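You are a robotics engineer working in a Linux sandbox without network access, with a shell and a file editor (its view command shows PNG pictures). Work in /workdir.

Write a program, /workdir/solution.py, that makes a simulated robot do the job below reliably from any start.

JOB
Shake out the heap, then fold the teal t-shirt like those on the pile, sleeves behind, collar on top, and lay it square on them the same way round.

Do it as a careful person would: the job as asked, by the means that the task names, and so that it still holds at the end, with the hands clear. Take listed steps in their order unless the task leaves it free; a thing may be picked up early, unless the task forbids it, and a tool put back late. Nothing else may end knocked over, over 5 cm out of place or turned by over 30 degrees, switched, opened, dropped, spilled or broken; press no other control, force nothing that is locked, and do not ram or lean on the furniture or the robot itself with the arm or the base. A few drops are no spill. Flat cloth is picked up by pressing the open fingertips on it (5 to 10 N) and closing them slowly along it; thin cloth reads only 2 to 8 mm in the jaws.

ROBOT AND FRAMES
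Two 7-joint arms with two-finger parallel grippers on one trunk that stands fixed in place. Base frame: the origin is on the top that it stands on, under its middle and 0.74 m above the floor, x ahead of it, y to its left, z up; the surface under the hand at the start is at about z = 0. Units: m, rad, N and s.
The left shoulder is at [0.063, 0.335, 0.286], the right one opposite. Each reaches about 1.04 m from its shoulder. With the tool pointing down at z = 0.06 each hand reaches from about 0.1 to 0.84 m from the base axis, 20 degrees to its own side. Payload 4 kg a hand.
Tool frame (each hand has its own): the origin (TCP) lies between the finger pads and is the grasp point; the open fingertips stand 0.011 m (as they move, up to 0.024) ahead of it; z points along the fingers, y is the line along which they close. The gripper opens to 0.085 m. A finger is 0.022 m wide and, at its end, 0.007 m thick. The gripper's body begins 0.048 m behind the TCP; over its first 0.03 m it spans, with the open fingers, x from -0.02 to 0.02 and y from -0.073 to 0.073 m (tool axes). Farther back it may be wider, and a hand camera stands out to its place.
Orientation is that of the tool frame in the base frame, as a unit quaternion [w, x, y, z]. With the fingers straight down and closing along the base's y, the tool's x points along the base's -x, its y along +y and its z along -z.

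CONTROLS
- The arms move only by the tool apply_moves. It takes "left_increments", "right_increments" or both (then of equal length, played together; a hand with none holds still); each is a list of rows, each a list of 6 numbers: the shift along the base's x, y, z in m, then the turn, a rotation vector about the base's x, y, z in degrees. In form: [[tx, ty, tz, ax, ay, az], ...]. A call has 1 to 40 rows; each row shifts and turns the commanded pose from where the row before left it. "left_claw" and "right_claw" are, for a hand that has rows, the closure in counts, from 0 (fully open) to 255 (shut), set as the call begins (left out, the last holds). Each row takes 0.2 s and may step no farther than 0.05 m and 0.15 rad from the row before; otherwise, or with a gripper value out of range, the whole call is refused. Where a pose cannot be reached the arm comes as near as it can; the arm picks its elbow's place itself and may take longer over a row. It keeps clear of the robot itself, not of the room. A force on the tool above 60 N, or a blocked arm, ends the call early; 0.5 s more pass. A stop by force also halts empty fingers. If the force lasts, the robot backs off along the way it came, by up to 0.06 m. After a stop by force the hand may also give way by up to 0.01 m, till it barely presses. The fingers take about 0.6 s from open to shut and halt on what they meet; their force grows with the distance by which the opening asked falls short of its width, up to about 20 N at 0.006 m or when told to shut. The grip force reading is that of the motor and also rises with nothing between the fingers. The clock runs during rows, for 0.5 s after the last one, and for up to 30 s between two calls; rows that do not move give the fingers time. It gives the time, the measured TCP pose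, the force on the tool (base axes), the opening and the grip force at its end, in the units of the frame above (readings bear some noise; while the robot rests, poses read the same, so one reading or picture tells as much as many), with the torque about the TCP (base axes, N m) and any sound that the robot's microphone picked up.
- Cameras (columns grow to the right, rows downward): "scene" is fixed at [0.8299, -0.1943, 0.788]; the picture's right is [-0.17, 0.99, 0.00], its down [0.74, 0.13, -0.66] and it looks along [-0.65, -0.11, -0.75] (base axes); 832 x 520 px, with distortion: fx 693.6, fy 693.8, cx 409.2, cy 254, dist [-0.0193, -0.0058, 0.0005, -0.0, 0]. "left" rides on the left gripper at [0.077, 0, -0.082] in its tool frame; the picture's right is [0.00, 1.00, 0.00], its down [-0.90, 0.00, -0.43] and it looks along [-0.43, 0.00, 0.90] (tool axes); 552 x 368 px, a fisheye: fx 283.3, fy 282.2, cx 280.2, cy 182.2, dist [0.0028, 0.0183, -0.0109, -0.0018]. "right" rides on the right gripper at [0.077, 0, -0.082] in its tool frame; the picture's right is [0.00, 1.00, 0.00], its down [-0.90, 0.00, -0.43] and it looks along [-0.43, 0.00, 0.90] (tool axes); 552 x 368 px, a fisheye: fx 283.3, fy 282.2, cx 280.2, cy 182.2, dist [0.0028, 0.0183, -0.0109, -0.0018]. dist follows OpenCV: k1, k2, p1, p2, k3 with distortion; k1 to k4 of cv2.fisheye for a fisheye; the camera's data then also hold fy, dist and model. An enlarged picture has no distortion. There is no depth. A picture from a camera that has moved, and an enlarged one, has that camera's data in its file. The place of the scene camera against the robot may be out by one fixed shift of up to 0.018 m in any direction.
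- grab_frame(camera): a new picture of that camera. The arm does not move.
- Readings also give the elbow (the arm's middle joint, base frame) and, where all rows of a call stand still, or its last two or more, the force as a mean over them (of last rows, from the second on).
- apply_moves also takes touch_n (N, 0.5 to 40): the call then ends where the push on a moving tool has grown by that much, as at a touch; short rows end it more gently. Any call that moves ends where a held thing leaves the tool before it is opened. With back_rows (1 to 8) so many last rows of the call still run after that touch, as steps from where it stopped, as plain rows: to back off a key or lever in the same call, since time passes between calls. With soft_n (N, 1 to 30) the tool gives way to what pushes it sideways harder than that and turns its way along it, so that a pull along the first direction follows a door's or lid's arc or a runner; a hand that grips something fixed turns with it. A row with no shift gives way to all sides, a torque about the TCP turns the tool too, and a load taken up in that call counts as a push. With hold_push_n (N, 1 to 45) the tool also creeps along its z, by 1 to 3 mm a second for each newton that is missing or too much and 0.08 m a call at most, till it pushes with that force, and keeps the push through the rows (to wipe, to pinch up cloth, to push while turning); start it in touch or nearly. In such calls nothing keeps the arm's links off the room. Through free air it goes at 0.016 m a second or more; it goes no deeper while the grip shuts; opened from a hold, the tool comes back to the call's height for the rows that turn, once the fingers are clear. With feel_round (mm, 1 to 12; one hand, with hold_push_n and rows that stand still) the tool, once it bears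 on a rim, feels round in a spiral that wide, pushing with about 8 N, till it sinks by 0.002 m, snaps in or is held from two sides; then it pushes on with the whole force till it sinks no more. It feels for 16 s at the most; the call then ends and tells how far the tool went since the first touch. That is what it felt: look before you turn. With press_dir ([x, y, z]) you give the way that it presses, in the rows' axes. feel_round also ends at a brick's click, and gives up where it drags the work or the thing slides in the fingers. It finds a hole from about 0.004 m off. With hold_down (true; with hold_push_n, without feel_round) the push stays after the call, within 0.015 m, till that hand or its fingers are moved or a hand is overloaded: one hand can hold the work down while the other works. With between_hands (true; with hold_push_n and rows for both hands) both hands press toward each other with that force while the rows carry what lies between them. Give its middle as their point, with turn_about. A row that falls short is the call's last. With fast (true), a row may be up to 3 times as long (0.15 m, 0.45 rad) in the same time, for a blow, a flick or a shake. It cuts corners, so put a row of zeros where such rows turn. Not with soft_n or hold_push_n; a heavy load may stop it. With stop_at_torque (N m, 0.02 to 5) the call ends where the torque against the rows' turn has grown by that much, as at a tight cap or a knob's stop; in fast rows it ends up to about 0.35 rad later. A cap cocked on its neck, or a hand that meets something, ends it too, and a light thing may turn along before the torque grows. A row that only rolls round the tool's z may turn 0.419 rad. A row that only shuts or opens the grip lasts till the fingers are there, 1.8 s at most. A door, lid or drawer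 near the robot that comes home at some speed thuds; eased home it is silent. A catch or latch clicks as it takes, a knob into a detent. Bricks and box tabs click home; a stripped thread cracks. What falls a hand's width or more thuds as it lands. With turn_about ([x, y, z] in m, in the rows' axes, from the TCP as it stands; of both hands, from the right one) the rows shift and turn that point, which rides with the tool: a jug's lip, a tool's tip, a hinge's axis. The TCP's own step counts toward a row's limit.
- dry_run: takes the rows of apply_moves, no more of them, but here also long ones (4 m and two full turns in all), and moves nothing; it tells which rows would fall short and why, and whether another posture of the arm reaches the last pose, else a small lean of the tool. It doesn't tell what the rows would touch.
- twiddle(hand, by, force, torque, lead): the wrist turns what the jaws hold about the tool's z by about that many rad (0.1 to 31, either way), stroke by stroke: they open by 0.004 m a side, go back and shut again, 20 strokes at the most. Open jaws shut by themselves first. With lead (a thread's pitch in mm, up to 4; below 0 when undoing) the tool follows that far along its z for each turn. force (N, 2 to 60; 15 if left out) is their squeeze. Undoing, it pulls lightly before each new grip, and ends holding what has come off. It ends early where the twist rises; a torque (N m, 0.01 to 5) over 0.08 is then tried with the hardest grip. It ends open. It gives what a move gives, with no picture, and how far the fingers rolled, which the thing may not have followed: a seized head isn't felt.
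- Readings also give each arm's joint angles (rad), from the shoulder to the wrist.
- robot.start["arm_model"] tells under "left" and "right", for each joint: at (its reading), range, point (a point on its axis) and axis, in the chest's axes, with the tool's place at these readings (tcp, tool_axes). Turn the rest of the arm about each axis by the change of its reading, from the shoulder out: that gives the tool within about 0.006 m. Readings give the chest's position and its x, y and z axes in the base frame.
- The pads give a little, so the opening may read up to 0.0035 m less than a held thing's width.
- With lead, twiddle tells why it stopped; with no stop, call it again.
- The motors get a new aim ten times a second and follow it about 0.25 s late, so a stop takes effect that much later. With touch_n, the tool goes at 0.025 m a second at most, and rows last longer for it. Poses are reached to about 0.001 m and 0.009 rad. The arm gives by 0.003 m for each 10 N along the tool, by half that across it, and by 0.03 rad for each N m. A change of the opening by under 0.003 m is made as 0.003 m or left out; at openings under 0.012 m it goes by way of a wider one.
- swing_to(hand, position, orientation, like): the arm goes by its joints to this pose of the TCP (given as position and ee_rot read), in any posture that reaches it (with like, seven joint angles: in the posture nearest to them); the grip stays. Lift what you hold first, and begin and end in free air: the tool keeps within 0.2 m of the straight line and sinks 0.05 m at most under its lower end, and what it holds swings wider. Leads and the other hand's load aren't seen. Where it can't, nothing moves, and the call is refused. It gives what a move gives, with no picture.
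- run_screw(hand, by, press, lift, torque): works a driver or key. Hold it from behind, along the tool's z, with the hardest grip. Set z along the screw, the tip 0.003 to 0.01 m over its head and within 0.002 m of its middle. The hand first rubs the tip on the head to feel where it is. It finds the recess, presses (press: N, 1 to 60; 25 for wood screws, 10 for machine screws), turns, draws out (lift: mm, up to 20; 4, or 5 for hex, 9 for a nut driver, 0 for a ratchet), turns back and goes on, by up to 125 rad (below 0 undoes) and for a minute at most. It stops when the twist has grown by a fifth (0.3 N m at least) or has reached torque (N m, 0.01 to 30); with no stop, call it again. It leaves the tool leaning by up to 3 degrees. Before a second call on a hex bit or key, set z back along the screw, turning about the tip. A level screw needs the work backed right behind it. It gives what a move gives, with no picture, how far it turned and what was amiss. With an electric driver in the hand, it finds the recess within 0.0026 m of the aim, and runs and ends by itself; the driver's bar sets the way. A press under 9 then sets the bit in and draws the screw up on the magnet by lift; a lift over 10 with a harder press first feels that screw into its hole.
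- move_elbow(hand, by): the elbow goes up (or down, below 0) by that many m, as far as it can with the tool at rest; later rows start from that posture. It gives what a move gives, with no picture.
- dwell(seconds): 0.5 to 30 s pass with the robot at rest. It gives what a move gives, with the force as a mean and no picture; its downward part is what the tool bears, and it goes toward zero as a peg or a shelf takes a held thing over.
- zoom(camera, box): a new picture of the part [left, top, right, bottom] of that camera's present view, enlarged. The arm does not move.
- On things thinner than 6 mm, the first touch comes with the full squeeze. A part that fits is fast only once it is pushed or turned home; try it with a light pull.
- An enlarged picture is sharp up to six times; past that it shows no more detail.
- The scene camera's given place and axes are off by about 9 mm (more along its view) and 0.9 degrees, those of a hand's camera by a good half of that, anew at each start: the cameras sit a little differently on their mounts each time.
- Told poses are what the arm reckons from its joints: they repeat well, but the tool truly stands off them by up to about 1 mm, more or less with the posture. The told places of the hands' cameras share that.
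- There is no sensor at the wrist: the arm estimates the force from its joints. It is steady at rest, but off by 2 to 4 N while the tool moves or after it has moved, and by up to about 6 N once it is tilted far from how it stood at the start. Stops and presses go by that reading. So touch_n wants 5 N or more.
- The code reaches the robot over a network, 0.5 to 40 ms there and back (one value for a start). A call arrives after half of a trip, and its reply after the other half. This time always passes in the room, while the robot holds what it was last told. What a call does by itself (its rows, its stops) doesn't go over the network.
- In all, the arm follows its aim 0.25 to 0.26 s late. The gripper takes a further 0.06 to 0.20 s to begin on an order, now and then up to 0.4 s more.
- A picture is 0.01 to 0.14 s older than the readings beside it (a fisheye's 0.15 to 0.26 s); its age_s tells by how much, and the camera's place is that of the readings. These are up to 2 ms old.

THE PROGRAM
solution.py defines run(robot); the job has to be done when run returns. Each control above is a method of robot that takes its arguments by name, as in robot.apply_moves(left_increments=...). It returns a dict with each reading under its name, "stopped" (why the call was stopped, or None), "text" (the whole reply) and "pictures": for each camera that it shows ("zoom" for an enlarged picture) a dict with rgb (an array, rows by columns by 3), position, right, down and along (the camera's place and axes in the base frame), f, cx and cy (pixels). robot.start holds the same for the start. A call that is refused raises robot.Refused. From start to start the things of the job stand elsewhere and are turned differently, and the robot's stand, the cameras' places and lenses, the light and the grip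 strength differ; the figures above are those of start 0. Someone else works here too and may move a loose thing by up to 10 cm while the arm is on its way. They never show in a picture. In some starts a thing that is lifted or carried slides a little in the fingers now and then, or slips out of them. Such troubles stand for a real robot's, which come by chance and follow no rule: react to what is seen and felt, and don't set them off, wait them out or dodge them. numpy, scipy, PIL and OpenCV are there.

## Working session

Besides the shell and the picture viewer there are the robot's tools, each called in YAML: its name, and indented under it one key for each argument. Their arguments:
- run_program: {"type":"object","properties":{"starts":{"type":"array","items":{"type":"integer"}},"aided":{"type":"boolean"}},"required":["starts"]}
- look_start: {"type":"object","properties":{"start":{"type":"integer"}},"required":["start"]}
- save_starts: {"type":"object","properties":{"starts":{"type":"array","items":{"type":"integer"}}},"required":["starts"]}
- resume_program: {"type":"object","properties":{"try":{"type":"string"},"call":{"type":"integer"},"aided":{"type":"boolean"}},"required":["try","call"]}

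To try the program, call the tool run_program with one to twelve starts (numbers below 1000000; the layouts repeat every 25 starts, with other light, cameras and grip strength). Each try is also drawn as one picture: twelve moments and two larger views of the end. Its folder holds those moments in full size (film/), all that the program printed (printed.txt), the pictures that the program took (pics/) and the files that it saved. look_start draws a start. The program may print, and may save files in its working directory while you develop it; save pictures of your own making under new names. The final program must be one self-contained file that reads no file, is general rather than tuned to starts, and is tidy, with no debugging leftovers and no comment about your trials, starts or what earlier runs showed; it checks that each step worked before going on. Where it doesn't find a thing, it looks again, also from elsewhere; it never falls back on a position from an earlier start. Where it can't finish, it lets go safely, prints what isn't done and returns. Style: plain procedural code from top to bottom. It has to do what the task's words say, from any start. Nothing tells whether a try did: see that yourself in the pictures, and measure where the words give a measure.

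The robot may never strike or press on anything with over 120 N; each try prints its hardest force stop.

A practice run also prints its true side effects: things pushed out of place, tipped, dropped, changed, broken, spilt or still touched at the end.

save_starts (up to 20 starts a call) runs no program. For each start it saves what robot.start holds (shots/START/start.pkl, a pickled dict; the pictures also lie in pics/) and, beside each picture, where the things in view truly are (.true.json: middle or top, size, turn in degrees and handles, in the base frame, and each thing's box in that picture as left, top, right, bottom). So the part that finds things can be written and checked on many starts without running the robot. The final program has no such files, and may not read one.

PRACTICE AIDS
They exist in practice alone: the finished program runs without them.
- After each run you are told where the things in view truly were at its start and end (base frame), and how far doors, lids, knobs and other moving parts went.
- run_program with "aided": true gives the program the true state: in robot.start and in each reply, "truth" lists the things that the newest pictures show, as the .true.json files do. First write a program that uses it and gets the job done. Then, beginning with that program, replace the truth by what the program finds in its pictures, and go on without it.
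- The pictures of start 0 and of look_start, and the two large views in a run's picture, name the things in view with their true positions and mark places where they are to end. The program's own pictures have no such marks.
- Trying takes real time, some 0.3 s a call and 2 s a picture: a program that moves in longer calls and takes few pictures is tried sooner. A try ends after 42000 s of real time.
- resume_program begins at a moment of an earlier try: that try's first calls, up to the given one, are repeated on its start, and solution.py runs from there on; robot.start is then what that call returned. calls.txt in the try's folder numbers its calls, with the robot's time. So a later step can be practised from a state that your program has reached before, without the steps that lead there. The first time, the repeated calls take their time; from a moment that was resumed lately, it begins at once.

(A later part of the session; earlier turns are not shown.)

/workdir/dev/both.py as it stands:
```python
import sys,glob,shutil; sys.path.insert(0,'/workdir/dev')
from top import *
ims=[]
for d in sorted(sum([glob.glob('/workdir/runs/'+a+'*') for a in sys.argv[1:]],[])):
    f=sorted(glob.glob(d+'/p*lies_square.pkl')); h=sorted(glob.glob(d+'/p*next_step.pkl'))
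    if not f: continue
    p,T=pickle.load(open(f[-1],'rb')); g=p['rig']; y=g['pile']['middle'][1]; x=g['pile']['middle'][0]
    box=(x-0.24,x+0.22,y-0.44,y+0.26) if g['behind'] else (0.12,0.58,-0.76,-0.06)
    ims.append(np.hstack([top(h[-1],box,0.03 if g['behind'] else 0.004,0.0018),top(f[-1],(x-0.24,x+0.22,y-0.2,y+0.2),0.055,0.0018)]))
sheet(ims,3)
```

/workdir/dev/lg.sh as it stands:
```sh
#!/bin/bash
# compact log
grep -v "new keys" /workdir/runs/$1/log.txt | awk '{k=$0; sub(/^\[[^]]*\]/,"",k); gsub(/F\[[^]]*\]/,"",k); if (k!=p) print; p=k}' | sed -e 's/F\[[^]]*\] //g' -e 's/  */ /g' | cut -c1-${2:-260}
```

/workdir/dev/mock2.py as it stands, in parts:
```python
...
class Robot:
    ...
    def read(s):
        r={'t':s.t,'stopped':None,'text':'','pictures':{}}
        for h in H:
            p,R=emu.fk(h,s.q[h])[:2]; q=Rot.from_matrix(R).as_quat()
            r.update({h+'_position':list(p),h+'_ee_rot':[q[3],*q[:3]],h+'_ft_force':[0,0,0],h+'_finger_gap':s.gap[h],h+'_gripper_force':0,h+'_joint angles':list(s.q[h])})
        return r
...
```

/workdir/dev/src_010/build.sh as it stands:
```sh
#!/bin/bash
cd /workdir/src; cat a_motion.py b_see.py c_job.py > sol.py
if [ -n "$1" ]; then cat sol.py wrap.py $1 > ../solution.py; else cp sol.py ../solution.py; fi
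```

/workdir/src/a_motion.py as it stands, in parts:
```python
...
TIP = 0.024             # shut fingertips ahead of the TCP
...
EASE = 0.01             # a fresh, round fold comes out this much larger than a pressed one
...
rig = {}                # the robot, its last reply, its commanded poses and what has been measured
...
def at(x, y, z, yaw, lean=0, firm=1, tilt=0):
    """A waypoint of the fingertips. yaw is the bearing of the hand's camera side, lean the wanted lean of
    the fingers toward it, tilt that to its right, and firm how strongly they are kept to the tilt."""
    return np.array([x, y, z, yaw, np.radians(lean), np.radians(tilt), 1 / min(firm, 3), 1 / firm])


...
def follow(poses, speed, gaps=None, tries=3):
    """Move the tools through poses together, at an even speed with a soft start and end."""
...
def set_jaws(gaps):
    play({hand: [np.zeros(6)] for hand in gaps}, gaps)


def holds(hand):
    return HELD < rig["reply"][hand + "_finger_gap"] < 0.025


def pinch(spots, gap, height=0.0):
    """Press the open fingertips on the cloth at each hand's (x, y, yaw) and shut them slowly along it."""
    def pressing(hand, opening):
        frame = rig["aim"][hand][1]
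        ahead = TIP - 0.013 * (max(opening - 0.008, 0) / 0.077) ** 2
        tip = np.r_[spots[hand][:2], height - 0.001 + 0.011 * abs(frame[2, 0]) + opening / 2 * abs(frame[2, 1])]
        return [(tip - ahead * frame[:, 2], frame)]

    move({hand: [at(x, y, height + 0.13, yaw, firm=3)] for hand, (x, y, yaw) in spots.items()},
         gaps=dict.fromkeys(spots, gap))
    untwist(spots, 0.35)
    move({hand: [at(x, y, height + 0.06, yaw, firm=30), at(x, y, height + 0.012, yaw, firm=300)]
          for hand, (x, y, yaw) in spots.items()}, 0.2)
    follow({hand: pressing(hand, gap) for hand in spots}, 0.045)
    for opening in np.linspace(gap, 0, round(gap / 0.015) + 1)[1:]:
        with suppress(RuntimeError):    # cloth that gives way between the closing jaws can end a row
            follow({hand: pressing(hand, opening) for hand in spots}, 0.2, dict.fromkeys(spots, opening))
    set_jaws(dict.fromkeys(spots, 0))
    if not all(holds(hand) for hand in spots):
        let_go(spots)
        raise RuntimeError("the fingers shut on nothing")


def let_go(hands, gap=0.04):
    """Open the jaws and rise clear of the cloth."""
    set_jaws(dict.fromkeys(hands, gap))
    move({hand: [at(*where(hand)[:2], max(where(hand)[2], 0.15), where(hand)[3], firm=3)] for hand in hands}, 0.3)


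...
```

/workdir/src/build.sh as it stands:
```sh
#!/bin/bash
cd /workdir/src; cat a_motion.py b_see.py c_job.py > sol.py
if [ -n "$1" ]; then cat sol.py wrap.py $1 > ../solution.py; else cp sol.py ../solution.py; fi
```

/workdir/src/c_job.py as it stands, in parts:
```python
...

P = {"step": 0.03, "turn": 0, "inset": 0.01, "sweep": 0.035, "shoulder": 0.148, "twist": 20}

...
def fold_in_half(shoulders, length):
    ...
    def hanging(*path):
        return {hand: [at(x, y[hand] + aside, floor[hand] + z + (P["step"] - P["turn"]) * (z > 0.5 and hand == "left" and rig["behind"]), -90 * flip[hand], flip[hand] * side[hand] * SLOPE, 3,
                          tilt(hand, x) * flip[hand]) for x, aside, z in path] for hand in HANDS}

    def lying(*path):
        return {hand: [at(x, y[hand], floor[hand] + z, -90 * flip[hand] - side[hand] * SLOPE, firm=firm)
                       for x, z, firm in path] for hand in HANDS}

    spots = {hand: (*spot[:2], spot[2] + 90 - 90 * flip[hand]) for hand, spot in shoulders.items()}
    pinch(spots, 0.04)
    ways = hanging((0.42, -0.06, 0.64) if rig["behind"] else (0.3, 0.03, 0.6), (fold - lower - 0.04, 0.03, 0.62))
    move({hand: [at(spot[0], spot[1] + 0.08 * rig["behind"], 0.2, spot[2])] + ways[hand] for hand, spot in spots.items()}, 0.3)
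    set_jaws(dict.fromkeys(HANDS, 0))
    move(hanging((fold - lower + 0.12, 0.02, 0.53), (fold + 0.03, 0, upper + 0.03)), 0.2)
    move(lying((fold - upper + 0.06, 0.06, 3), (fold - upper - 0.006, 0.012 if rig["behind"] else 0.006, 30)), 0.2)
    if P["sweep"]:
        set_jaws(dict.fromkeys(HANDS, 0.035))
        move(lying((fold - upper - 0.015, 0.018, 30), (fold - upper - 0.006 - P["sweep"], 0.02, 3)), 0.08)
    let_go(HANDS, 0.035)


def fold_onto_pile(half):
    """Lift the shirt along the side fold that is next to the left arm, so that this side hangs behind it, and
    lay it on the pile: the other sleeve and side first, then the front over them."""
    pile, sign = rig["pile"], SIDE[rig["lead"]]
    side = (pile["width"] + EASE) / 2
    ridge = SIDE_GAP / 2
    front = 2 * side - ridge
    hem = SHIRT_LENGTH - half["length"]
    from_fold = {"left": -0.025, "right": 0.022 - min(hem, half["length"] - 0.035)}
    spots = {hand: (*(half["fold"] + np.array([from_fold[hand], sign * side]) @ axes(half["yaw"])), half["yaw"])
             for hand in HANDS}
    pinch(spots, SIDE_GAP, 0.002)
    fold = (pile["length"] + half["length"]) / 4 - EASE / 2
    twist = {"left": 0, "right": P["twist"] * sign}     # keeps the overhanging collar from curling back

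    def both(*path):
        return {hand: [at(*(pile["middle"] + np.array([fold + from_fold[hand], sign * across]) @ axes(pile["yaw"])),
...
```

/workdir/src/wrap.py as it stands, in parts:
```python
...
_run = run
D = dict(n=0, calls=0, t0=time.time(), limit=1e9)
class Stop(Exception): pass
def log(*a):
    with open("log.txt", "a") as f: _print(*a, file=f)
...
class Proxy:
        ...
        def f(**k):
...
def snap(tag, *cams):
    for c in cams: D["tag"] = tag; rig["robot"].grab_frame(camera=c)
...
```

```bash
cd /workdir/src; cp -r /workdir/src /workdir/dev/src_024; python - <<'E'
import re
a=open('a_motion.py').read()
a=a.replace('''    """Press the open fingertips on the cloth at each hand's (x, y, yaw) and shut them slowly along it."""
    def pressing(hand, opening):
        frame = rig["aim"][hand][1]
        ahead = TIP - 0.013 * (max(opening - 0.008, 0) / 0.077) ** 2
        tip = np.r_[spots[hand][:2], height - 0.001 + 0.011 * abs(frame[2, 0]) + opening / 2 * abs(frame[2, 1])]
        return [(tip - ahead * frame[:, 2], frame)]
''','''    """Press the open fingertips on the cloth at each hand's (x, y, yaw), shut them slowly along it,
    and try the hold with a short lift."""
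    def pressing(hand, opening, lift=0.0):
        frame = rig["aim"][hand][1]
        ahead = TIP - 0.013 * (max(opening - 0.008, 0) / 0.077) ** 2
        z = height + lift - 0.001 + 0.011 * abs(frame[2, 0]) + opening / 2 * abs(frame[2, 1])
        return [(np.r_[spots[hand][:2], z] - ahead * frame[:, 2], frame)]
''')
a=a.replace('''    set_jaws(dict.fromkeys(spots, 0))
    if not all(holds(hand) for hand in spots):
        let_go(spots)
        raise RuntimeError("the fingers shut on nothing")
''','''    set_jaws(dict.fromkeys(spots, 0))
    with suppress(RuntimeError):        # a slip ends the call, and shows in the fingers
        follow({hand: pressing(hand, 0, 0.05) for hand in spots}, 0.15)
    if not all(holds(hand) for hand in spots):
        follow({hand: pressing(hand, 0, 0.01) for hand in spots}, 0.15)
        let_go(spots)
        raise RuntimeError("the fingers got no hold")
''')
open('a_motion.py','w').write(a)
c=open('c_job.py').read()
c=c.replace('P = {"step": 0.03, "turn": 0, "inset": 0.01, "sweep": 0.035, "shoulder": 0.148, "twist": 20}','P = {"step": 0.03, "turn": 0, "inset": 0.01, "sweep": 0.035, "shoulder": 0.148, "twist": 20, "aside": 1, "dx": 0, "dxl": 0, "grip": 0}')
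c=c.replace('''[at(x, y[hand] + aside, floor[hand]''','''[at(x + (z > 0.5) * (P["dx"] + P["dxl"] * (hand == "left")), y[hand] + aside, floor[hand]''')
c=c.replace('''(fold - lower - 0.04, 0.03, 0.62))''','''(fold - lower - 0.04, 0.03 * P["aside"], 0.62))''')
c=c.replace('''(fold - lower + 0.12, 0.02, 0.53)''','''(fold - lower + 0.12, 0.02 * P["aside"], 0.53)''')
c=c.replace('''"right": 0.022 - min(hem, half["length"] - 0.035)}''','''"right": 0.022 - P["grip"] - min(hem, half["length"] - 0.035)}''')
open('c_job.py','w').write(c)
E
cat > x4.py <<'E'
def experiment(robot):
    global move, find_shoulders, find_overhang, find_half_fold, pick_up, lies_square
    D["limit"] = 250
    k = D["start"] // 25 % 2; lay = D["start"] % 25
    _move, _sh, _ov, _hf, _pick, _sq = move, find_shoulders, find_overhang, find_half_fold, pick_up, lies_square
    seen = {}
    def count(name):
        seen[name] = seen.get(name, 0) + 1
        return seen[name]
    if lay in (2, 3, 6, 18):
        j = (2, 3, 6, 18).index(lay)
        P.update(aside=[0, -0.5][k], dx=0.012, dxl=[0, 0.012][j // 2], twist=[20, 0][j % 2])
    log("P", P)
    def move(ways, speed=0.45, gaps=None):
        _move(ways, speed, gaps)
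        who = inspect.stack(0)[1].function
        if who in ("fold_in_half", "fold_onto_pile"): snap(who + str(count(who)), "right", *(["left"] if who == "fold_in_half" else []))
    def find_shoulders(*a):
        r = _sh(*a)
        if r is None: raise Stop()
        return r
    def checked(f):
        def g(*a):
            r = f(*a)
            if not r: raise Stop()
            if abs(r["length"] - rig["pile"]["length"] - EASE) > 0.019: log("BLIND"); P["slack"] = 0.06
            return r
        return g
    find_overhang, find_half_fold = checked(_ov), checked(_hf)
    def lies_square(): _sq(); return True
    _run(robot)
E
./build.sh x4.py; cd ../dev; python names.py; python mock2.py 0 0.1 2 q; python mock2.py 2 0.155 0 q
```

```text
unused: []
0 0.1 2.0 t 121

2 0.155 0.0 t 154
 44 t= 93.5 shake_out    r17 gap 0.17 wall 0.12 lamp 0.27 mast 0.119 0.044 lim j3 -0.33 j6 0.08 [0.74 -0.73 0.54] 11 [0.7 -0. -3.4 1.1 0.1 1.9 0.1] [0.51 -0.07 0.54] 26 [-0.5 -0.6 -2.2 0.5 -0.9 1.8 0.8] <<<<
 45 t= 98.2 shake_out    r21 gap 0.34 wall 0.12 lamp 0.46 mast 0.053 0.064 lim j3 -0.32 j4 0.08 [0.23 -0.55 0.1 ] 8 [0.4 0.8 -1.5 2.4 0.9 1.  0.5] [0.04 -0.06 0.04] 13 [0.5 -0.6 -2.5 2.4 -0.6 0.6 1.7] <<<<
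```

run_program:
  starts: [752,753,756,768,777,778,781,793,751,754,759,764]
  aided: true

```text
start 752: the program ran to its end; ended at 213 s after 128 calls; force stops 0; side effects: none; picture: runs/025_start752/film.png
truly, at the start (base frame, m): teal t-shirt middle [-0.188, 0.038, 0.041], its own corners (two of the hem, then the upper outer ends) [[-0.246, -0.038, 0.009], [-0.198, 0.06, 0.001], [-0.173, -0.099, 0.008], [-0.287, 0.03, 0.001]], the middle of its top edge [-0.088, 0.089, 0.004], 12% lying open
truly, at the end (base frame, m): teal t-shirt middle [-0.522, -0.275, 0.052], its own corners (two of the hem, then the upper outer ends) [[-0.369, -0.348, 0.042], [-0.452, -0.402, 0.041], [-0.474, -0.292, 0.04], [-0.525, -0.33, 0.058]], the middle of its top edge [-0.383, -0.396, 0.048], 29% lying open
The shirt lies folded on the pile.

start 753: the program ran to its end; ended at 217 s after 128 calls; force stops 0; side effects: none; picture: runs/025_start753/film.png
truly, at the start (base frame, m): teal t-shirt middle [-0.188, 0.038, 0.041], its own corners (two of the hem, then the upper outer ends) [[-0.246, -0.038, 0.009], [-0.198, 0.06, 0.001], [-0.173, -0.099, 0.008], [-0.287, 0.03, 0.001]], the middle of its top edge [-0.088, 0.089, 0.004], 12% lying open
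truly, at the end (base frame, m): teal t-shirt middle [-0.543, -0.293, 0.05], its own corners (two of the hem, then the upper outer ends) [[-0.413, -0.367, 0.041], [-0.475, -0.436, 0.041], [-0.489, -0.309, 0.04], [-0.543, -0.369, 0.046]], the middle of its top edge [-0.399, -0.406, 0.043], 29% lying open; folded teal t-shirt middle [-0.526, -0.289, 0.029], turned -132.0 degrees; folded teal t-shirt middle [-0.51, -0.295, 0.009], turned -135.0 degrees
The shirt lies folded on the pile.

start 756: the program ran to its end; ended at 210 s after 123 calls; force stops 0; side effects: none; picture: runs/025_start756/film.png
truly, at the start (base frame, m): teal t-shirt middle [-0.188, 0.038, 0.041], its own corners (two of the hem, then the upper outer ends) [[-0.246, -0.038, 0.009], [-0.198, 0.06, 0.001], [-0.173, -0.099, 0.008], [-0.287, 0.03, 0.001]], the middle of its top edge [-0.088, 0.089, 0.004], 12% lying open
truly, at the end (base frame, m): teal t-shirt middle [-0.519, -0.26, 0.051], its own corners (two of the hem, then the upper outer ends) [[-0.355, -0.314, 0.042], [-0.465, -0.349, 0.045], [-0.452, -0.267, 0.047], [-0.495, -0.319, 0.051]], the middle of its top edge [-0.382, -0.399, 0.043], 31% lying open
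The shirt lies folded on the pile.

start 768: the program ran to its end; ended at 209 s after 123 calls; force stops 0; side effects: none; picture: runs/025_start768/film.png
truly, at the start (base frame, m): teal t-shirt middle [-0.188, 0.038, 0.041], its own corners (two of the hem, then the upper outer ends) [[-0.246, -0.038, 0.009], [-0.198, 0.06, 0.001], [-0.173, -0.099, 0.008], [-0.287, 0.03, 0.001]], the middle of its top edge [-0.088, 0.089, 0.004], 12% lying open
truly, at the end (base frame, m): teal t-shirt middle [-0.517, -0.266, 0.051], its own corners (two of the hem, then the upper outer ends) [[-0.384, -0.345, 0.041], [-0.44, -0.38, 0.041], [-0.478, -0.275, 0.04], [-0.504, -0.332, 0.048]], the middle of its top edge [-0.379, -0.4, 0.046], 29% lying open; folded teal t-shirt middle [-0.503, -0.267, 0.029], turned -133.0 degrees; folded teal t-shirt middle [-0.487, -0.275, 0.009], turned -136.0 degrees
The shirt lies folded on the pile.

start 777: the program ran to its end; ended at 204 s after 122 calls; force stops 0; side effects: none; picture: runs/025_start777/film.png
truly, at the start (base frame, m): teal t-shirt middle [-0.188, 0.038, 0.041], its own corners (two of the hem, then the upper outer ends) [[-0.246, -0.038, 0.009], [-0.198, 0.06, 0.001], [-0.173, -0.099, 0.008], [-0.287, 0.03, 0.001]], the middle of its top edge [-0.088, 0.089, 0.004], 12% lying open
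truly, at the end (base frame, m): teal t-shirt middle [-0.526, -0.268, 0.051], its own corners (two of the hem, then the upper outer ends) [[-0.409, -0.336, 0.041], [-0.461, -0.396, 0.042], [-0.483, -0.268, 0.04], [-0.499, -0.345, 0.044]], the middle of its top edge [-0.398, -0.396, 0.041], 29% lying open; folded teal t-shirt middle [-0.493, -0.281, 0.009], turned -137.0 degrees
The shirt lies folded on the pile.

start 778: the program ran to its end; ended at 135 s after 104 calls; force stops 0; side effects: none; picture: runs/025_start778/film.png
truly, at the start (base frame, m): teal t-shirt middle [-0.188, 0.038, 0.041], its own corners (two of the hem, then the upper outer ends) [[-0.246, -0.038, 0.009], [-0.198, 0.06, 0.001], [-0.173, -0.099, 0.008], [-0.287, 0.03, 0.001]], the middle of its top edge [-0.088, 0.089, 0.004], 12% lying open
truly, at the end (base frame, m): teal t-shirt middle [-0.188, 0.038, 0.041], its own corners (two of the hem, then the upper outer ends) [[-0.246, -0.038, 0.009], [-0.198, 0.06, 0.001], [-0.173, -0.099, 0.008], [-0.287, 0.03, 0.001]], the middle of its top edge [-0.088, 0.089, 0.004], 12% lying open
A step failed: no pile of folded shirts is in sight
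A step failed: no pile of folded shirts is in sight
A step failed: no pile of folded shirts is in sight

start 781: the program ran to its end; ended at 211 s after 122 calls; force stops 0; side effects: none; picture: runs/025_start781/film.png
truly, at the start (base frame, m): teal t-shirt middle [-0.188, 0.038, 0.041], its own corners (two of the hem, then the upper outer ends) [[-0.246, -0.038, 0.009], [-0.198, 0.06, 0.001], [-0.173, -0.099, 0.008], [-0.287, 0.03, 0.001]], the middle of its top edge [-0.088, 0.089, 0.004], 12% lying open
truly, at the end (base frame, m): teal t-shirt middle [-0.516, -0.265, 0.05], its own corners (two of the hem, then the upper outer ends) [[-0.391, -0.318, 0.049], [-0.471, -0.374, 0.044], [-0.456, -0.282, 0.04], [-0.503, -0.347, 0.049]], the middle of its top edge [-0.372, -0.399, 0.041], 31% lying open; folded teal t-shirt middle [-0.499, -0.269, 0.029], turned -134.0 degrees; folded teal t-shirt middle [-0.484, -0.278, 0.009], turned -137.0 degrees
The shirt lies folded on the pile.

start 793: the program ran to its end; ended at 219 s after 124 calls; force stops 0; side effects: none; picture: runs/025_start793/film.png
truly, at the start (base frame, m): teal t-shirt middle [-0.188, 0.038, 0.041], its own corners (two of the hem, then the upper outer ends) [[-0.246, -0.038, 0.009], [-0.198, 0.06, 0.001], [-0.173, -0.099, 0.008], [-0.287, 0.03, 0.001]], the middle of its top edge [-0.088, 0.089, 0.004], 12% lying open
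truly, at the end (base frame, m): teal t-shirt middle [-0.521, -0.262, 0.052], its own corners (two of the hem, then the upper outer ends) [[-0.363, -0.326, 0.041], [-0.439, -0.372, 0.042], [-0.488, -0.254, 0.04], [-0.508, -0.332, 0.049]], the middle of its top edge [-0.387, -0.386, 0.047], 28% lying open; folded teal t-shirt middle [-0.501, -0.265, 0.029], turned -133.0 degrees; folded teal t-shirt middle [-0.485, -0.273, 0.009], turned -136.0 degrees
The shirt lies folded on the pile.

start 751: the program ran to its end; ended at 195 s after 115 calls; force stops 0; side effects: none; picture: runs/025_start751/film.png
truly, at the start (base frame, m): teal t-shirt middle [0.36, -0.294, 0.041], its own corners (two of the hem, then the upper outer ends) [[0.347, -0.199, 0.009], [0.382, -0.302, 0.001], [0.253, -0.208, 0.008], [0.424, -0.218, 0.001]], the middle of its top edge [0.325, -0.4, 0.004], 12% lying open; folded teal t-shirt middle [0.361, 0.111, 0.029], turned 91.0 degrees; folded teal t-shirt middle [0.344, 0.106, 0.009], turned 88.0 degrees
truly, at the end (base frame, m): teal t-shirt middle [0.37, 0.105, 0.051], its own corners (two of the hem, then the upper outer ends) [[0.225, 0.07, 0.043], [0.222, 0.156, 0.041], [0.34, 0.05, 0.05], [0.319, 0.159, 0.04]], the middle of its top edge [0.191, 0.106, 0.041], 28% lying open; folded teal t-shirt middle [0.361, 0.111, 0.029], turned 91.0 degrees
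The shirt lies folded on the pile.

start 754: the program ran to its end; ended at 186 s after 115 calls; force stops 0; side effects: none; picture: runs/025_start754/film.png
truly, at the start (base frame, m): teal t-shirt middle [0.36, -0.294, 0.041], its own corners (two of the hem, then the upper outer ends) [[0.347, -0.199, 0.009], [0.382, -0.302, 0.001], [0.253, -0.208, 0.008], [0.424, -0.218, 0.001]], the middle of its top edge [0.325, -0.4, 0.004], 12% lying open; folded teal t-shirt middle [0.366, 0.117, 0.029], turned 91.0 degrees; folded teal t-shirt middle [0.349, 0.112, 0.009], turned 89.0 degrees
truly, at the end (base frame, m): teal t-shirt middle [0.378, 0.113, 0.051], its own corners (two of the hem, then the upper outer ends) [[0.247, 0.096, 0.041], [0.243, 0.184, 0.049], [0.335, 0.086, 0.049], [0.322, 0.159, 0.04]], the middle of its top edge [0.191, 0.115, 0.042], 29% lying open; folded teal t-shirt middle [0.366, 0.117, 0.029], turned 91.0 degrees
The shirt lies folded on the pile.

start 759: the program ran to its end; ended at 195 s after 115 calls; force stops 0; side effects: none; picture: runs/025_start759/film.png
truly, at the start (base frame, m): teal t-shirt middle [0.36, -0.294, 0.041], its own corners (two of the hem, then the upper outer ends) [[0.347, -0.199, 0.009], [0.382, -0.302, 0.001], [0.253, -0.208, 0.008], [0.424, -0.218, 0.001]], the middle of its top edge [0.325, -0.4, 0.004], 12% lying open; folded teal t-shirt middle [0.369, 0.116, 0.029], turned 91.0 degrees; folded teal t-shirt middle [0.352, 0.111, 0.009], turned 88.0 degrees
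truly, at the end (base frame, m): teal t-shirt middle [0.377, 0.111, 0.052], its own corners (two of the hem, then the upper outer ends) [[0.243, 0.116, 0.043], [0.227, 0.19, 0.046], [0.353, 0.07, 0.057], [0.329, 0.154, 0.041]], the middle of its top edge [0.195, 0.118, 0.051], 28% lying open; folded teal t-shirt middle [0.369, 0.116, 0.029], turned 91.0 degrees
The shirt lies folded on the pile.

start 764: the program ran to its end; ended at 224 s after 123 calls; force stops 0; side effects: staff tee is still touched; picture: runs/025_start764/film.png
truly, at the start (base frame, m): teal t-shirt middle [0.36, -0.294, 0.041], its own corners (two of the hem, then the upper outer ends) [[0.347, -0.199, 0.009], [0.382, -0.302, 0.001], [0.253, -0.208, 0.008], [0.424, -0.218, 0.001]], the middle of its top edge [0.325, -0.4, 0.004], 12% lying open; folded teal t-shirt middle [0.37, 0.128, 0.029], turned 93.0 degrees; folded teal t-shirt middle [0.354, 0.121, 0.009], turned 90.0 degrees
truly, at the end (base frame, m): teal t-shirt middle [0.213, -0.359, 0.012], its own corners (two of the hem, then the upper outer ends) [[0.565, -0.4, 0.002], [0.201, -0.211, 0.009], [0.159, -0.161, 0.039], [0.08, -0.605, 0.003]], the middle of its top edge [0.094, -0.38, 0.012], 49% lying open; folded teal t-shirt middle [0.37, 0.128, 0.029], turned 93.0 degrees; folded teal t-shirt middle [0.354, 0.121, 0.009], turned 90.0 degrees
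dev time limit
```

```bash
cd /workdir/dev; python both.py 025; grep -h -- "^P \|BLIND\|-> find_overhang\|-> lies_square\|-> find_half" ../runs/025_*/log.txt | cut -c1-170; ./lg.sh 025_start778 200 | head -30; ./lg.sh 025_start764 200 | tail -42
```

```text
P {'step': 0.03, 'turn': 0, 'inset': 0.01, 'sweep': 0.035, 'shoulder': 0.148, 'twist': 20, 'aside': 1, 'dx': 0, 'dxl': 0, 'grip': 0}
  -> find_half_fold {'fold': [0.5285, -0.4081], 'yaw': -2.2962, 'length': 0.3598, 'skew': -0.0388}
  -> lies_square True
P {'step': 0.03, 'turn': 0, 'inset': 0.01, 'sweep': 0.035, 'shoulder': 0.148, 'twist': 20, 'aside': 0, 'dx': 0.012, 'dxl': 0, 'grip': 0}
  -> find_overhang {'fold': [0.5112, 0.0923], 'yaw': 0.6653, 'length': 0.3338, 'skew': 0}
BLIND
  -> lies_square True
P {'step': 0.03, 'turn': 0, 'inset': 0.01, 'sweep': 0.035, 'shoulder': 0.148, 'twist': 0, 'aside': 0, 'dx': 0.012, 'dxl': 0, 'grip': 0}
  -> find_overhang {'fold': [0.5292, 0.1092], 'yaw': -0.3058, 'length': 0.3482, 'skew': 0}
  -> lies_square False
P {'step': 0.03, 'turn': 0, 'inset': 0.01, 'sweep': 0.035, 'shoulder': 0.148, 'twist': 20, 'aside': 1, 'dx': 0, 'dxl': 0, 'grip': 0}
  -> find_half_fold {'fold': [0.5219, -0.4008], 'yaw': -1.4492, 'length': 0.3552, 'skew': -0.0141}
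  -> lies_square True
P {'step': 0.03, 'turn': 0, 'inset': 0.01, 'sweep': 0.035, 'shoulder': 0.148, 'twist': 20, 'aside': 0, 'dx': 0.012, 'dxl': 0.012, 'grip': 0}
  -> find_overhang {'fold': [0.4998, 0.0863], 'yaw': 3.8405, 'length': 0.3495, 'skew': 0}
  -> lies_square True
P {'step': 0.03, 'turn': 0, 'inset': 0.01, 'sweep': 0.035, 'shoulder': 0.148, 'twist': 20, 'aside': 1, 'dx': 0, 'dxl': 0, 'grip': 0}
  -> find_half_fold {'fold': [0.5138, -0.4169], 'yaw': -2.7063, 'length': 0.3428, 'skew': -0.0564}
  -> lies_square True
P {'step': 0.03, 'turn': 0, 'inset': 0.01, 'sweep': 0.035, 'shoulder': 0.148, 'twist': 20, 'aside': 1, 'dx': 0, 'dxl': 0, 'grip': 0}
  -> find_half_fold {'fold': [0.5279, -0.3772], 'yaw': 1.3798, 'length': 0.353, 'skew': 0.1183}
P {'step': 0.03, 'turn': 0, 'inset': 0.01, 'sweep': 0.035, 'shoulder': 0.148, 'twist': 0, 'aside': 0, 'dx': 0.012, 'dxl': 0.012, 'grip': 0}
  -> find_overhang {'fold': [0.5417, 0.0846], 'yaw': 2.5445, 'length': 0.3448, 'skew': 0}
  -> lies_square True
P {'step': 0.03, 'turn': 0, 'inset': 0.01, 'sweep': 0.035, 'shoulder': 0.148, 'twist': 20, 'aside': -0.5, 'dx': 0.012, 'dxl': 0, 'grip': 0}
  -> find_overhang {'fold': [0.5053, 0.0711], 'yaw': -0.1589, 'length': 0.3426, 'skew': 0}
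  -> lies_square True
P {'step': 0.03, 'turn': 0, 'inset': 0.01, 'sweep': 0.035, 'shoulder': 0.148, 'twist': 0, 'aside': -0.5, 'dx': 0.012, 'dxl': 0, 'grip': 0}
P {'step': 0.03, 'turn': 0, 'inset': 0.01, 'sweep': 0.035, 'shoulder': 0.148, 'twist': 20, 'aside': -0.5, 'dx': 0.012, 'dxl': 0.012, 'grip': 0}
  -> find_overhang {'fold': [0.5223, 0.0778], 'yaw': 1.7988, 'length': 0.3714, 'skew': 0}
  -> lies_square False
P {'step': 0.03, 'turn': 0, 'inset': 0.01, 'sweep': 0.035, 'shoulder': 0.148, 'twist': 0, 'aside': -0.5, 'dx': 0.012, 'dxl': 0.012, 'grip': 0}
  -> find_overhang {'fold': [0.5275, 0.081], 'yaw': 2.7124, 'length': 0.3283, 'skew': 0}
BLIND
  -> lies_square True
P {'step': 0.03, 'turn': 0, 'inset': 0.01, 'sweep': 0.035, 'shoulder': 0.148, 'twist': 0, 'aside': -0.5, 'dx': 0.012, 'dxl': 0, 'grip': 0}
[2s t=3.8 c1] swing_to swing<swing_to_joints | l [-0.395 -0.452 0.311] g85.1/0 q[ 0.4 0.1 0.9 1.7 -0.1 1.3 -2.6] | r [-0.4 -0.021 0.719] g85.1/0 q[ 0.8 -0.1 -0. 1.1 0. 1.1 1.2]
[5s t=8.2 c2] swing_to swing<swing_to_joints | l [-0.395 -0.452 0.311] g85.1/0 q[ 0.4 0.1 0.9 1.7 -0.1 1.3 -2.6] | r [-0.181 0.088 1.08 ] g85.1/0 q[ 0.6 -0.2 -0.3 0.4 -0. 1.1 0. ]
[8s t=11.7 c3] swing_to swing<swing_to_joints | l [-0.395 -0.452 0.311] g85.1/0 q[ 0.4 0.1 0.9 1.7 -0.1 1.3 -2.6] | r [ 0.189 -0.024 1.039] g85.1/0 q[ 0.3 -0.2 -1.4 0.4 -0. 1. 0. ]
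[9s t=14.6 c4] swing_to swing<swing_to_joints | l [-0.394 -0.452 0.311] g85.1/0 q[ 0.4 0.1 0.9 1.7 -0.1 1.3 -2.6] | r [0.47 0.152 0.975] g85.1/0 q[ 0.2 -0.2 -2.3 0.4 -0.1 0.9 0.1]
[12s t=17.9 c5] swing_to swing<swing_to_joints | l [-0.394 -0.452 0.311] g85.1/0 q[ 0.4 0.1 0.9 1.7 -0.1 1.3 -2.6] | r [0.4 0.255 0.319] g85.1/0 q[ 0.3 -0.5 -2.3 1.3 -0.3 1.5 0.1]
[15s t=22.8 c6] swing_to swing<swing_to_joints | l [-0.401 0.021 0.719] g85.1/0 q[ 0.8 -0.1 -0. 1.1 0. 1.1 -1.2] | r [0.401 0.255 0.319] g85.1/0 q[ 0.3 -0.5 -2.3 1.3 -0.3 1.5 0.1]
[18s t=26.9 c7] swing_to swing<swing_to_joints | l [-0.181 -0.087 1.08 ] g85.1/0 q[ 0.6 -0.2 -0.3 0.4 0. 1.1 -0. ] | r [0.401 0.255 0.319] g85.1/0 q[ 0.3 -0.5 -2.3 1.3 -0.3 1.5 0.1]
[21s t=30.4 c8] swing_to swing<swing_to_joints | l [0.189 0.024 1.04 ] g85.1/0 q[ 0.4 -0.2 -1.4 0.4 -0. 1. 0. ] | r [0.401 0.255 0.319] g85.1/0 q[ 0.3 -0.5 -2.3 1.3 -0.3 1.5 0.1]
[23s t=33.3 c9] swing_to swing<swing_to_joints | l [ 0.47 -0.152 0.976] g85.1/0 q[ 0.2 -0.2 -2.3 0.4 -0.2 0.9 0.1] | r [0.401 0.255 0.319] g85.1/0 q[ 0.3 -0.5 -2.3 1.3 -0.3 1.5 0.1]
[25s t=36.4 c10] swing_to swing<swing_to_joints | l [ 0.401 -0.255 0.319] g85.1/0 q[ 0.3 -0.5 -2.3 1.3 -0.3 1.5 0.1] | r [0.401 0.255 0.319] g85.1/0 q[ 0.3 -0.5 -2.3 1.3 -0.3 1.5 0.1]
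[27s t=38.1 c11] look_down<measure_pile | l [ 0.319 -0.36 0.324] g85.1/0 q[ 0.7 -0.2 -2.3 1.6 -0.2 1.4 -0.3] | r [0.352 0.251 0.443] g85.1/0 q[ 0.3 -0.2 -2.3 1.3 -0.2 1.6 0.4]
[28s t=39.2 c12] dwell look_down<measure_pile | l [ 0.319 -0.36 0.324] g85.1/0 q[ 0.7 -0.2 -2.3 1.6 -0.2 1.4 -0.3] | r [0.352 0.251 0.443] g85.1/0 q[ 0.3 -0.2 -2.3 1.3 -0.2 1.6 0.4]
 p001_right_measure_pile call 13
 -> find_pile None
[29s t=40.4 c14] look_down<measure_pile | l [ 0.319 -0.36 0.324] g85.1/0 q[ 0.7 -0.2 -2.3 1.6 -0.2 1.4 -0.3] | r [0.351 0.452 0.443] g85.1/0 q[ 0.8 -0.2 -2.5 1.3 -0.1 1.5 -0.2]
[30s t=41.4 c15] dwell look_down<measure_pile | l [ 0.319 -0.36 0.324] g85.1/0 q[ 0.7 -0.2 -2.3 1.6 -0.2 1.4 -0.3] | r [0.351 0.45 0.442] g85.1/0 q[ 0.8 -0.2 -2.5 1.3 -0.1 1.5 -0.2]
 p002_right_measure_pile call 16
 -> find_pile {'middle': [0.5092, 0.289], 'yaw': -42.7964, 'length': 0.3203, 'width': 0.2395, 'top': 0.04, 'print': [[0.5242, 0.2451], [0.578, 0.3006]], 'slant': 88.6457, 'near': 0.0775}
[32s t=43.2 c17] look_down<measure_pile | l [ 0.319 -0.36 0.324] g85.1/0 q[ 0.7 -0.2 -2.3 1.6 -0.2 1.4 -0.3] | r [0.35 0.291 0.444] g85.1/0 q[ 0.5 -0.1 -2.3 1.3 -0.2 1.5 0.3]
[33s t=44.2 c18] dwell look_down<measure_pile | l [ 0.319 -0.36 0.324] g85.1/0 q[ 0.7 -0.2 -2.3 1.6 -0.2 1.4 -0.3] | r [0.35 0.291 0.444] g85.1/0 q[ 0.5 -0.1 -2.3 1.3 -0.2 1.5 0.3]
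 p003_right_measure_pile call 19
 -> find_pile None
[35s t=45.4 c20] look_down<measure_pile | l [ 0.319 -0.36 0.324] g85.1/0 q[ 0.7 -0.2 -2.3 1.6 -0.2 1.4 -0.3] | r [0.35 0.12 0.443] g85.1/0 q[-0. -0.3 -2.3 1.2 -0.4 1.6 0.8]
[35s t=46.4 c21] dwell look_down<measure_pile | l [ 0.319 -0.36 0.324] g85.1/0 q[ 0.7 -0.2 -2.3 1.6 -0.2 1.4 -0.3] | r [0.35 0.121 0.443] g85.1/0 q[-0. -0.3 -2.3 1.2 -0.4 1.6 0.8]
 p004_right_measure_pile call 22
 -> find_pile None
PRINT A step failed: no pile of folded shirts is in sight
[38s t=50.0 c23] swing_to swing<swing_to_joints | l [ 0.319 -0.36 0.324] g85.1/0 q[ 0.7 -0.2 -2.3 1.6 -0.2 1.4 -0.3] | r [0.4 0.255 0.319] g85.1/0 q[ 0.3 -0.5 -2.3 1.3 -0.3 1.5 0.1]
[40s t=51.7 c24] swing_to swing<swing_to_joints | l [ 0.401 -0.254 0.319] g85.1/0 q[ 0.3 -0.5 -2.3 1.3 -0.3 1.5 0.1] | r [0.4 0.255 0.319] g85.1/0 q[ 0.3 -0.5 -2.3 1.3 -0.3 1.5 0.1]
[1747s t=150.8 c88] swing_to swing<swing_to_point | l [ 0.349 -0.132 0.157] g75.1/0 q[ 1. 0.7 0. 1.4 -0. 1.1 -1.2] | r [ 0.301 -0.718 0.324] g85.2/0 q[-0.5 0.4 0.9 1.4 -0.3 1.5 0.3]
[1753s t=151.9 c89] pinch<pick_up | l [ 0.349 -0.132 0.038] g75.1/0 q[ 1. 0.8 0. 1.5 -0. 0.8 -1.2] | r [ 0.301 -0.718 0.324] g85.2/0 q[-0.5 0.4 0.9 1.4 -0.3 1.5 0.3]
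[1776s t=153.1 c90] pinch<pick_up | l [ 0.349 -0.135 0.02 ] g76.3/3 q[ 1. 0.9 0. 1.5 -0. 0.8 -1.2] | r [ 0.301 -0.718 0.324] g85.2/0 q[-0.5 0.4 0.9 1.4 -0.3 1.5 0.3]
[1801s t=154.3 c91] pinch<pick_up | l [ 0.349 -0.135 0.024] g61.5/2 q[ 1. 0.9 0. 1.5 -0. 0.8 -1.2] | r [ 0.301 -0.718 0.324] g85.2/0 q[-0.5 0.4 0.9 1.4 -0.3 1.5 0.3]
[1823s t=155.6 c92] pinch<pick_up | l [ 0.349 -0.136 0.028] g43.5/2 q[ 1. 0.9 0. 1.5 -0. 0.8 -1.2] | r [ 0.301 -0.718 0.324] g85.2/0 q[-0.5 0.4 0.9 1.4 -0.3 1.5 0.3]
[1850s t=156.8 c93] pinch<pick_up | l [ 0.349 -0.136 0.03 ] g30.8/2 q[ 1. 0.9 0. 1.5 -0. 0.8 -1.2] | r [ 0.301 -0.718 0.324] g85.2/0 q[-0.5 0.4 0.9 1.4 -0.3 1.5 0.3]
[1882s t=158.0 c94] pinch<pick_up | l [ 0.349 -0.136 0.031] g14.8/3 q[ 1. 0.9 0. 1.5 -0. 0.8 -1.2] | r [ 0.301 -0.718 0.324] g85.2/0 q[-0.5 0.4 0.9 1.4 -0.3 1.5 0.3]
[2033s t=163.6 c95] pinch<pick_up | l [ 0.349 -0.135 0.031] g6.8/8 q[ 1. 0.9 0. 1.5 -0. 0.8 -1.2] | r [ 0.301 -0.718 0.324] g85.2/0 q[-0.5 0.4 0.9 1.4 -0.3 1.5 0.3]
[2054s t=164.3 c96] set_jaws<pinch | l [ 0.349 -0.135 0.031] g6.8/7 q[ 1. 0.9 0. 1.5 -0. 0.8 -1.2] | r [ 0.301 -0.718 0.324] g85.2/0 q[-0.5 0.4 0.9 1.4 -0.3 1.5 0.3]
[2080s t=165.2 c97] pinch<pick_up | l [ 0.347 -0.132 0.075] g6.0/5 q[ 1. 0.8 0. 1.5 -0. 0.9 -1.2] | r [ 0.301 -0.718 0.324] g85.2/0 q[-0.5 0.4 0.9 1.4 -0.3 1.5 0.3]
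[2177s t=169.4 c98] shake<shake_out | l [ 0.369 -0.229 0.883] g4.1/36 q[ 1. 0.3 -0.2 0.4 0.2 1. -0. ] | r [ 0.3 -0.72 0.324] g85.2/0 q[-0.5 0.4 0.9 1.4 -0.3 1.5 0.3]
[2317s t=176.4 c99] shake<shake_out | l [ 0.368 -0.23 0.883] g4.1/36 q[ 1. 0.3 -0.3 0.4 0.2 1. -0. ] | r [ 0.3 -0.72 0.324] g85.2/0 q[-0.5 0.4 0.9 1.4 -0.3 1.5 0.3]
[2357s t=178.1 c100] take_lowest_corner<shake_out | l [ 0.323 -0.448 0.799] g4.1/35 q[ 1.2 0.6 -0.2 0.5 0.3 0.5 -0.1] | r [ 0.3 -0.72 0.324] g85.2/0 q[-0.5 0.4 0.9 1.4 -0.3 1.5 0.3]
[2422s t=181.0 c101] take_lowest_corner<shake_out | l [ 0.369 -0.047 0.617] g4.1/36 q[ 0.9 -0. -0. 1.2 -0. 1.2 0. ] | r [ 0.38 -0.534 0.303] g85.2/0 q[-0. 0.4 0.9 1.6 -0.4 1.5 -0.5]
[2444s t=182.1 c102] dwell take_lowest_corner<shake_out | l [ 0.369 -0.047 0.617] g4.1/36 q[ 0.9 -0. -0. 1.2 -0. 1.2 0. ] | r [ 0.38 -0.535 0.303] g85.2/0 q[-0. 0.4 0.9 1.6 -0.4 1.5 -0.5]
 p019_right_shake_out call 103
[2511s t=185.3 c104] swing_to swing<swing_to_point | l [ 0.369 -0.047 0.617] g4.1/36 q[ 0.9 -0. -0. 1.2 -0. 1.2 0. ] | r [ 0.38 -0.535 0.303] g85.2/0 q[-0.7 0.3 0. 1.6 -0.2 1.4 -0.8]
[2585s t=188.8 c105] take_lowest_corner<shake_out | l [ 0.371 -0.048 0.468] g4.1/36 q[ 0.9 -0.1 -0. 1.6 -0. 0.9 0. ] | r [ 0.38 -0.537 0.304] g85.2/0 q[-0.7 0.3 0. 1.6 -0.2 1.5 -0.8]
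[2607s t=189.8 c106] dwell take_lowest_corner<shake_out | l [ 0.371 -0.048 0.468] g4.1/36 q[ 0.9 -0.1 -0. 1.6 -0. 0.9 0. ] | r [ 0.38 -0.536 0.304] g85.2/0 q[-0.7 0.3 0. 1.6 -0.2 1.5 -0.8]
 p020_right_shake_out call 107
 -> grip_on_tip [0.2915, -0.1838, 40]
[2658s t=192.8 c108] pinch<take_lowest_corner | l [ 0.371 -0.048 0.468] g4.1/35 q[ 0.9 -0.1 -0. 1.6 -0. 0.9 0. ] | r [ 0.29 -0.185 0.155] g65.3/0 q[ 0.5 0.1 -0. 2.3 -0. 0.7 -2.9]
[2674s t=194.0 c109] pinch<take_lowest_corner | l [ 0.371 -0.048 0.468] g4.1/36 q[ 0.9 -0.1 -0. 1.6 -0. 0.9 0. ] | r [ 0.291 -0.185 0.037] g65.3/0 q[ 0.6 0.5 0.1 2.4 -0.3 0.2 -2.7]
[2693s t=195.1 c110] pinch<take_lowest_corner | l [ 0.371 -0.048 0.468] g4.1/36 q[ 0.9 -0.1 -0. 1.6 -0. 0.9 0. ] | r [ 0.292 -0.184 0.02 ] g65.6/3 q[ 0.6 0.6 0.1 2.4 -0.3 0.1 -2.7]
[2713s t=196.3 c111] pinch<take_lowest_corner | l [ 0.371 -0.048 0.468] g4.1/36 q[ 0.9 -0.1 -0. 1.6 -0. 0.9 0. ] | r [ 0.292 -0.184 0.024] g47.6/2 q[ 0.6 0.6 0.1 2.4 -0.3 0.2 -2.7]
[2739s t=197.7 c112] pinch<take_lowest_corner | l [ 0.371 -0.048 0.468] g4.1/35 q[ 0.9 -0.1 -0. 1.6 -0. 0.9 0. ] | r [ 0.291 -0.184 0.026] g32.5/1 q[ 0.6 0.5 0.1 2.4 -0.3 0.2 -2.7]
[2770s t=198.9 c113] pinch<take_lowest_corner | l [ 0.371 -0.048 0.468] g4.1/36 q[ 0.9 -0.1 -0. 1.6 -0. 0.9 0. ] | r [ 0.291 -0.184 0.027] g16.3/2 q[ 0.6 0.5 0.1 2.4 -0.3 0.2 -2.7]
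[2864s t=204.4 c114] pinch<take_lowest_corner | l [ 0.371 -0.048 0.468] g4.1/36 q[ 0.9 -0.1 -0. 1.6 -0. 0.9 0. ] | r [ 0.291 -0.184 0.027] g7.1/11 q[ 0.6 0.5 0.1 2.4 -0.3 0.2 -2.7]
[2875s t=205.2 c115] set_jaws<pinch | l [ 0.371 -0.048 0.468] g4.1/36 q[ 0.9 -0.1 -0. 1.6 -0. 0.9 0. ] | r [ 0.291 -0.184 0.027] g7.1/11 q[ 0.6 0.5 0.1 2.4 -0.3 0.2 -2.7]
[2896s t=206.9 c116] pinch<take_lowest_corner | l [ 0.371 -0.048 0.468] g4.1/36 q[ 0.9 -0.1 -0. 1.6 -0. 0.9 0. ] | r [ 0.292 -0.184 0.074] g6.8/9 q[ 0.7 0.4 0.2 2.4 -0.2 0.4 -2.7]
 -> take_lowest_corner 0.5241
[2950s t=211.4 c117] shake_out<next_step | l [ 0.675 -0.151 0.517] g3.6/36 q[ 0.6 0.7 -0. 0.5 -0.1 1.2 0.8] | r [ 0.678 -0.671 0.521] g6.5/7 q[-0.6 0.6 -0.2 0.4 0.2 1.4 -1. ]
[3009s t=216.3 c118] shake_out<next_step | l [ 0.143 -0.163 0.048] g3.6/36 q[ 1.4 0.7 0. 1.7 -0.1 0.7 0.2] | r [ 0.087 -0.677 0.044] g6.5/7 q[-1.7 0.6 -0.2 2.2 0.2 0.4 -0.2]
[3027s t=218.2 c119] set_jaws<let_go | l [ 0.143 -0.163 0.048] g50.3/0 q[ 1.4 0.7 0. 1.7 -0.1 0.7 0.2] | r [ 0.086 -0.677 0.044] g50.3/0 q[-1.6 0.6 -0.2 2.2 0.2 0.4 -0.2]
[3040s t=220.1 c120] let_go<shake_out | l [ 0.142 -0.157 0.173] g50.3/0 q[ 1.4 0.6 0. 1.5 -0. 1. 0.1] | r [ 0.089 -0.682 0.174] g50.3/0 q[-1.7 0.3 -0.3 2. 0.1 0.9 -0.1]
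[3058s t=222.9 c121] look_down<next_step | l [0.38 0.1 0.323] g85.2/0 q[ 0.9 0.2 0.4 1.6 -0.1 1.4 0.3] | r [ 0.429 -0.391 0.484] g85.2/0 q[-0.9 0.3 -1. 1.1 0.2 1.8 -0.1]
[3065s t=223.9 c122] dwell look_down<next_step | l [0.38 0.1 0.323] g85.2/0 q[ 0.9 0.2 0.4 1.6 -0.1 1.4 0.3] | r [ 0.429 -0.391 0.484] g85.2/0 q[-0.9 0.3 -1. 1.1 0.2 1.8 -0.1]
 p021_right_next_step call 123
 -> find_pile {'middle': [0.3772, 0.1173], 'yaw': 1.3152, 'length': 0.3422, 'width': 0.2847, 'top': 0.0381, 'print': [[0.3913, 0.0921], [0.3903, 0.1683]], 'slant': 89.4512, 'near': -0.0271}
 -> find_shoulders None
PRINT dev time limit
mount [ 0.002 0.003 -0.001 -0.013 -0.003 0.001]
```

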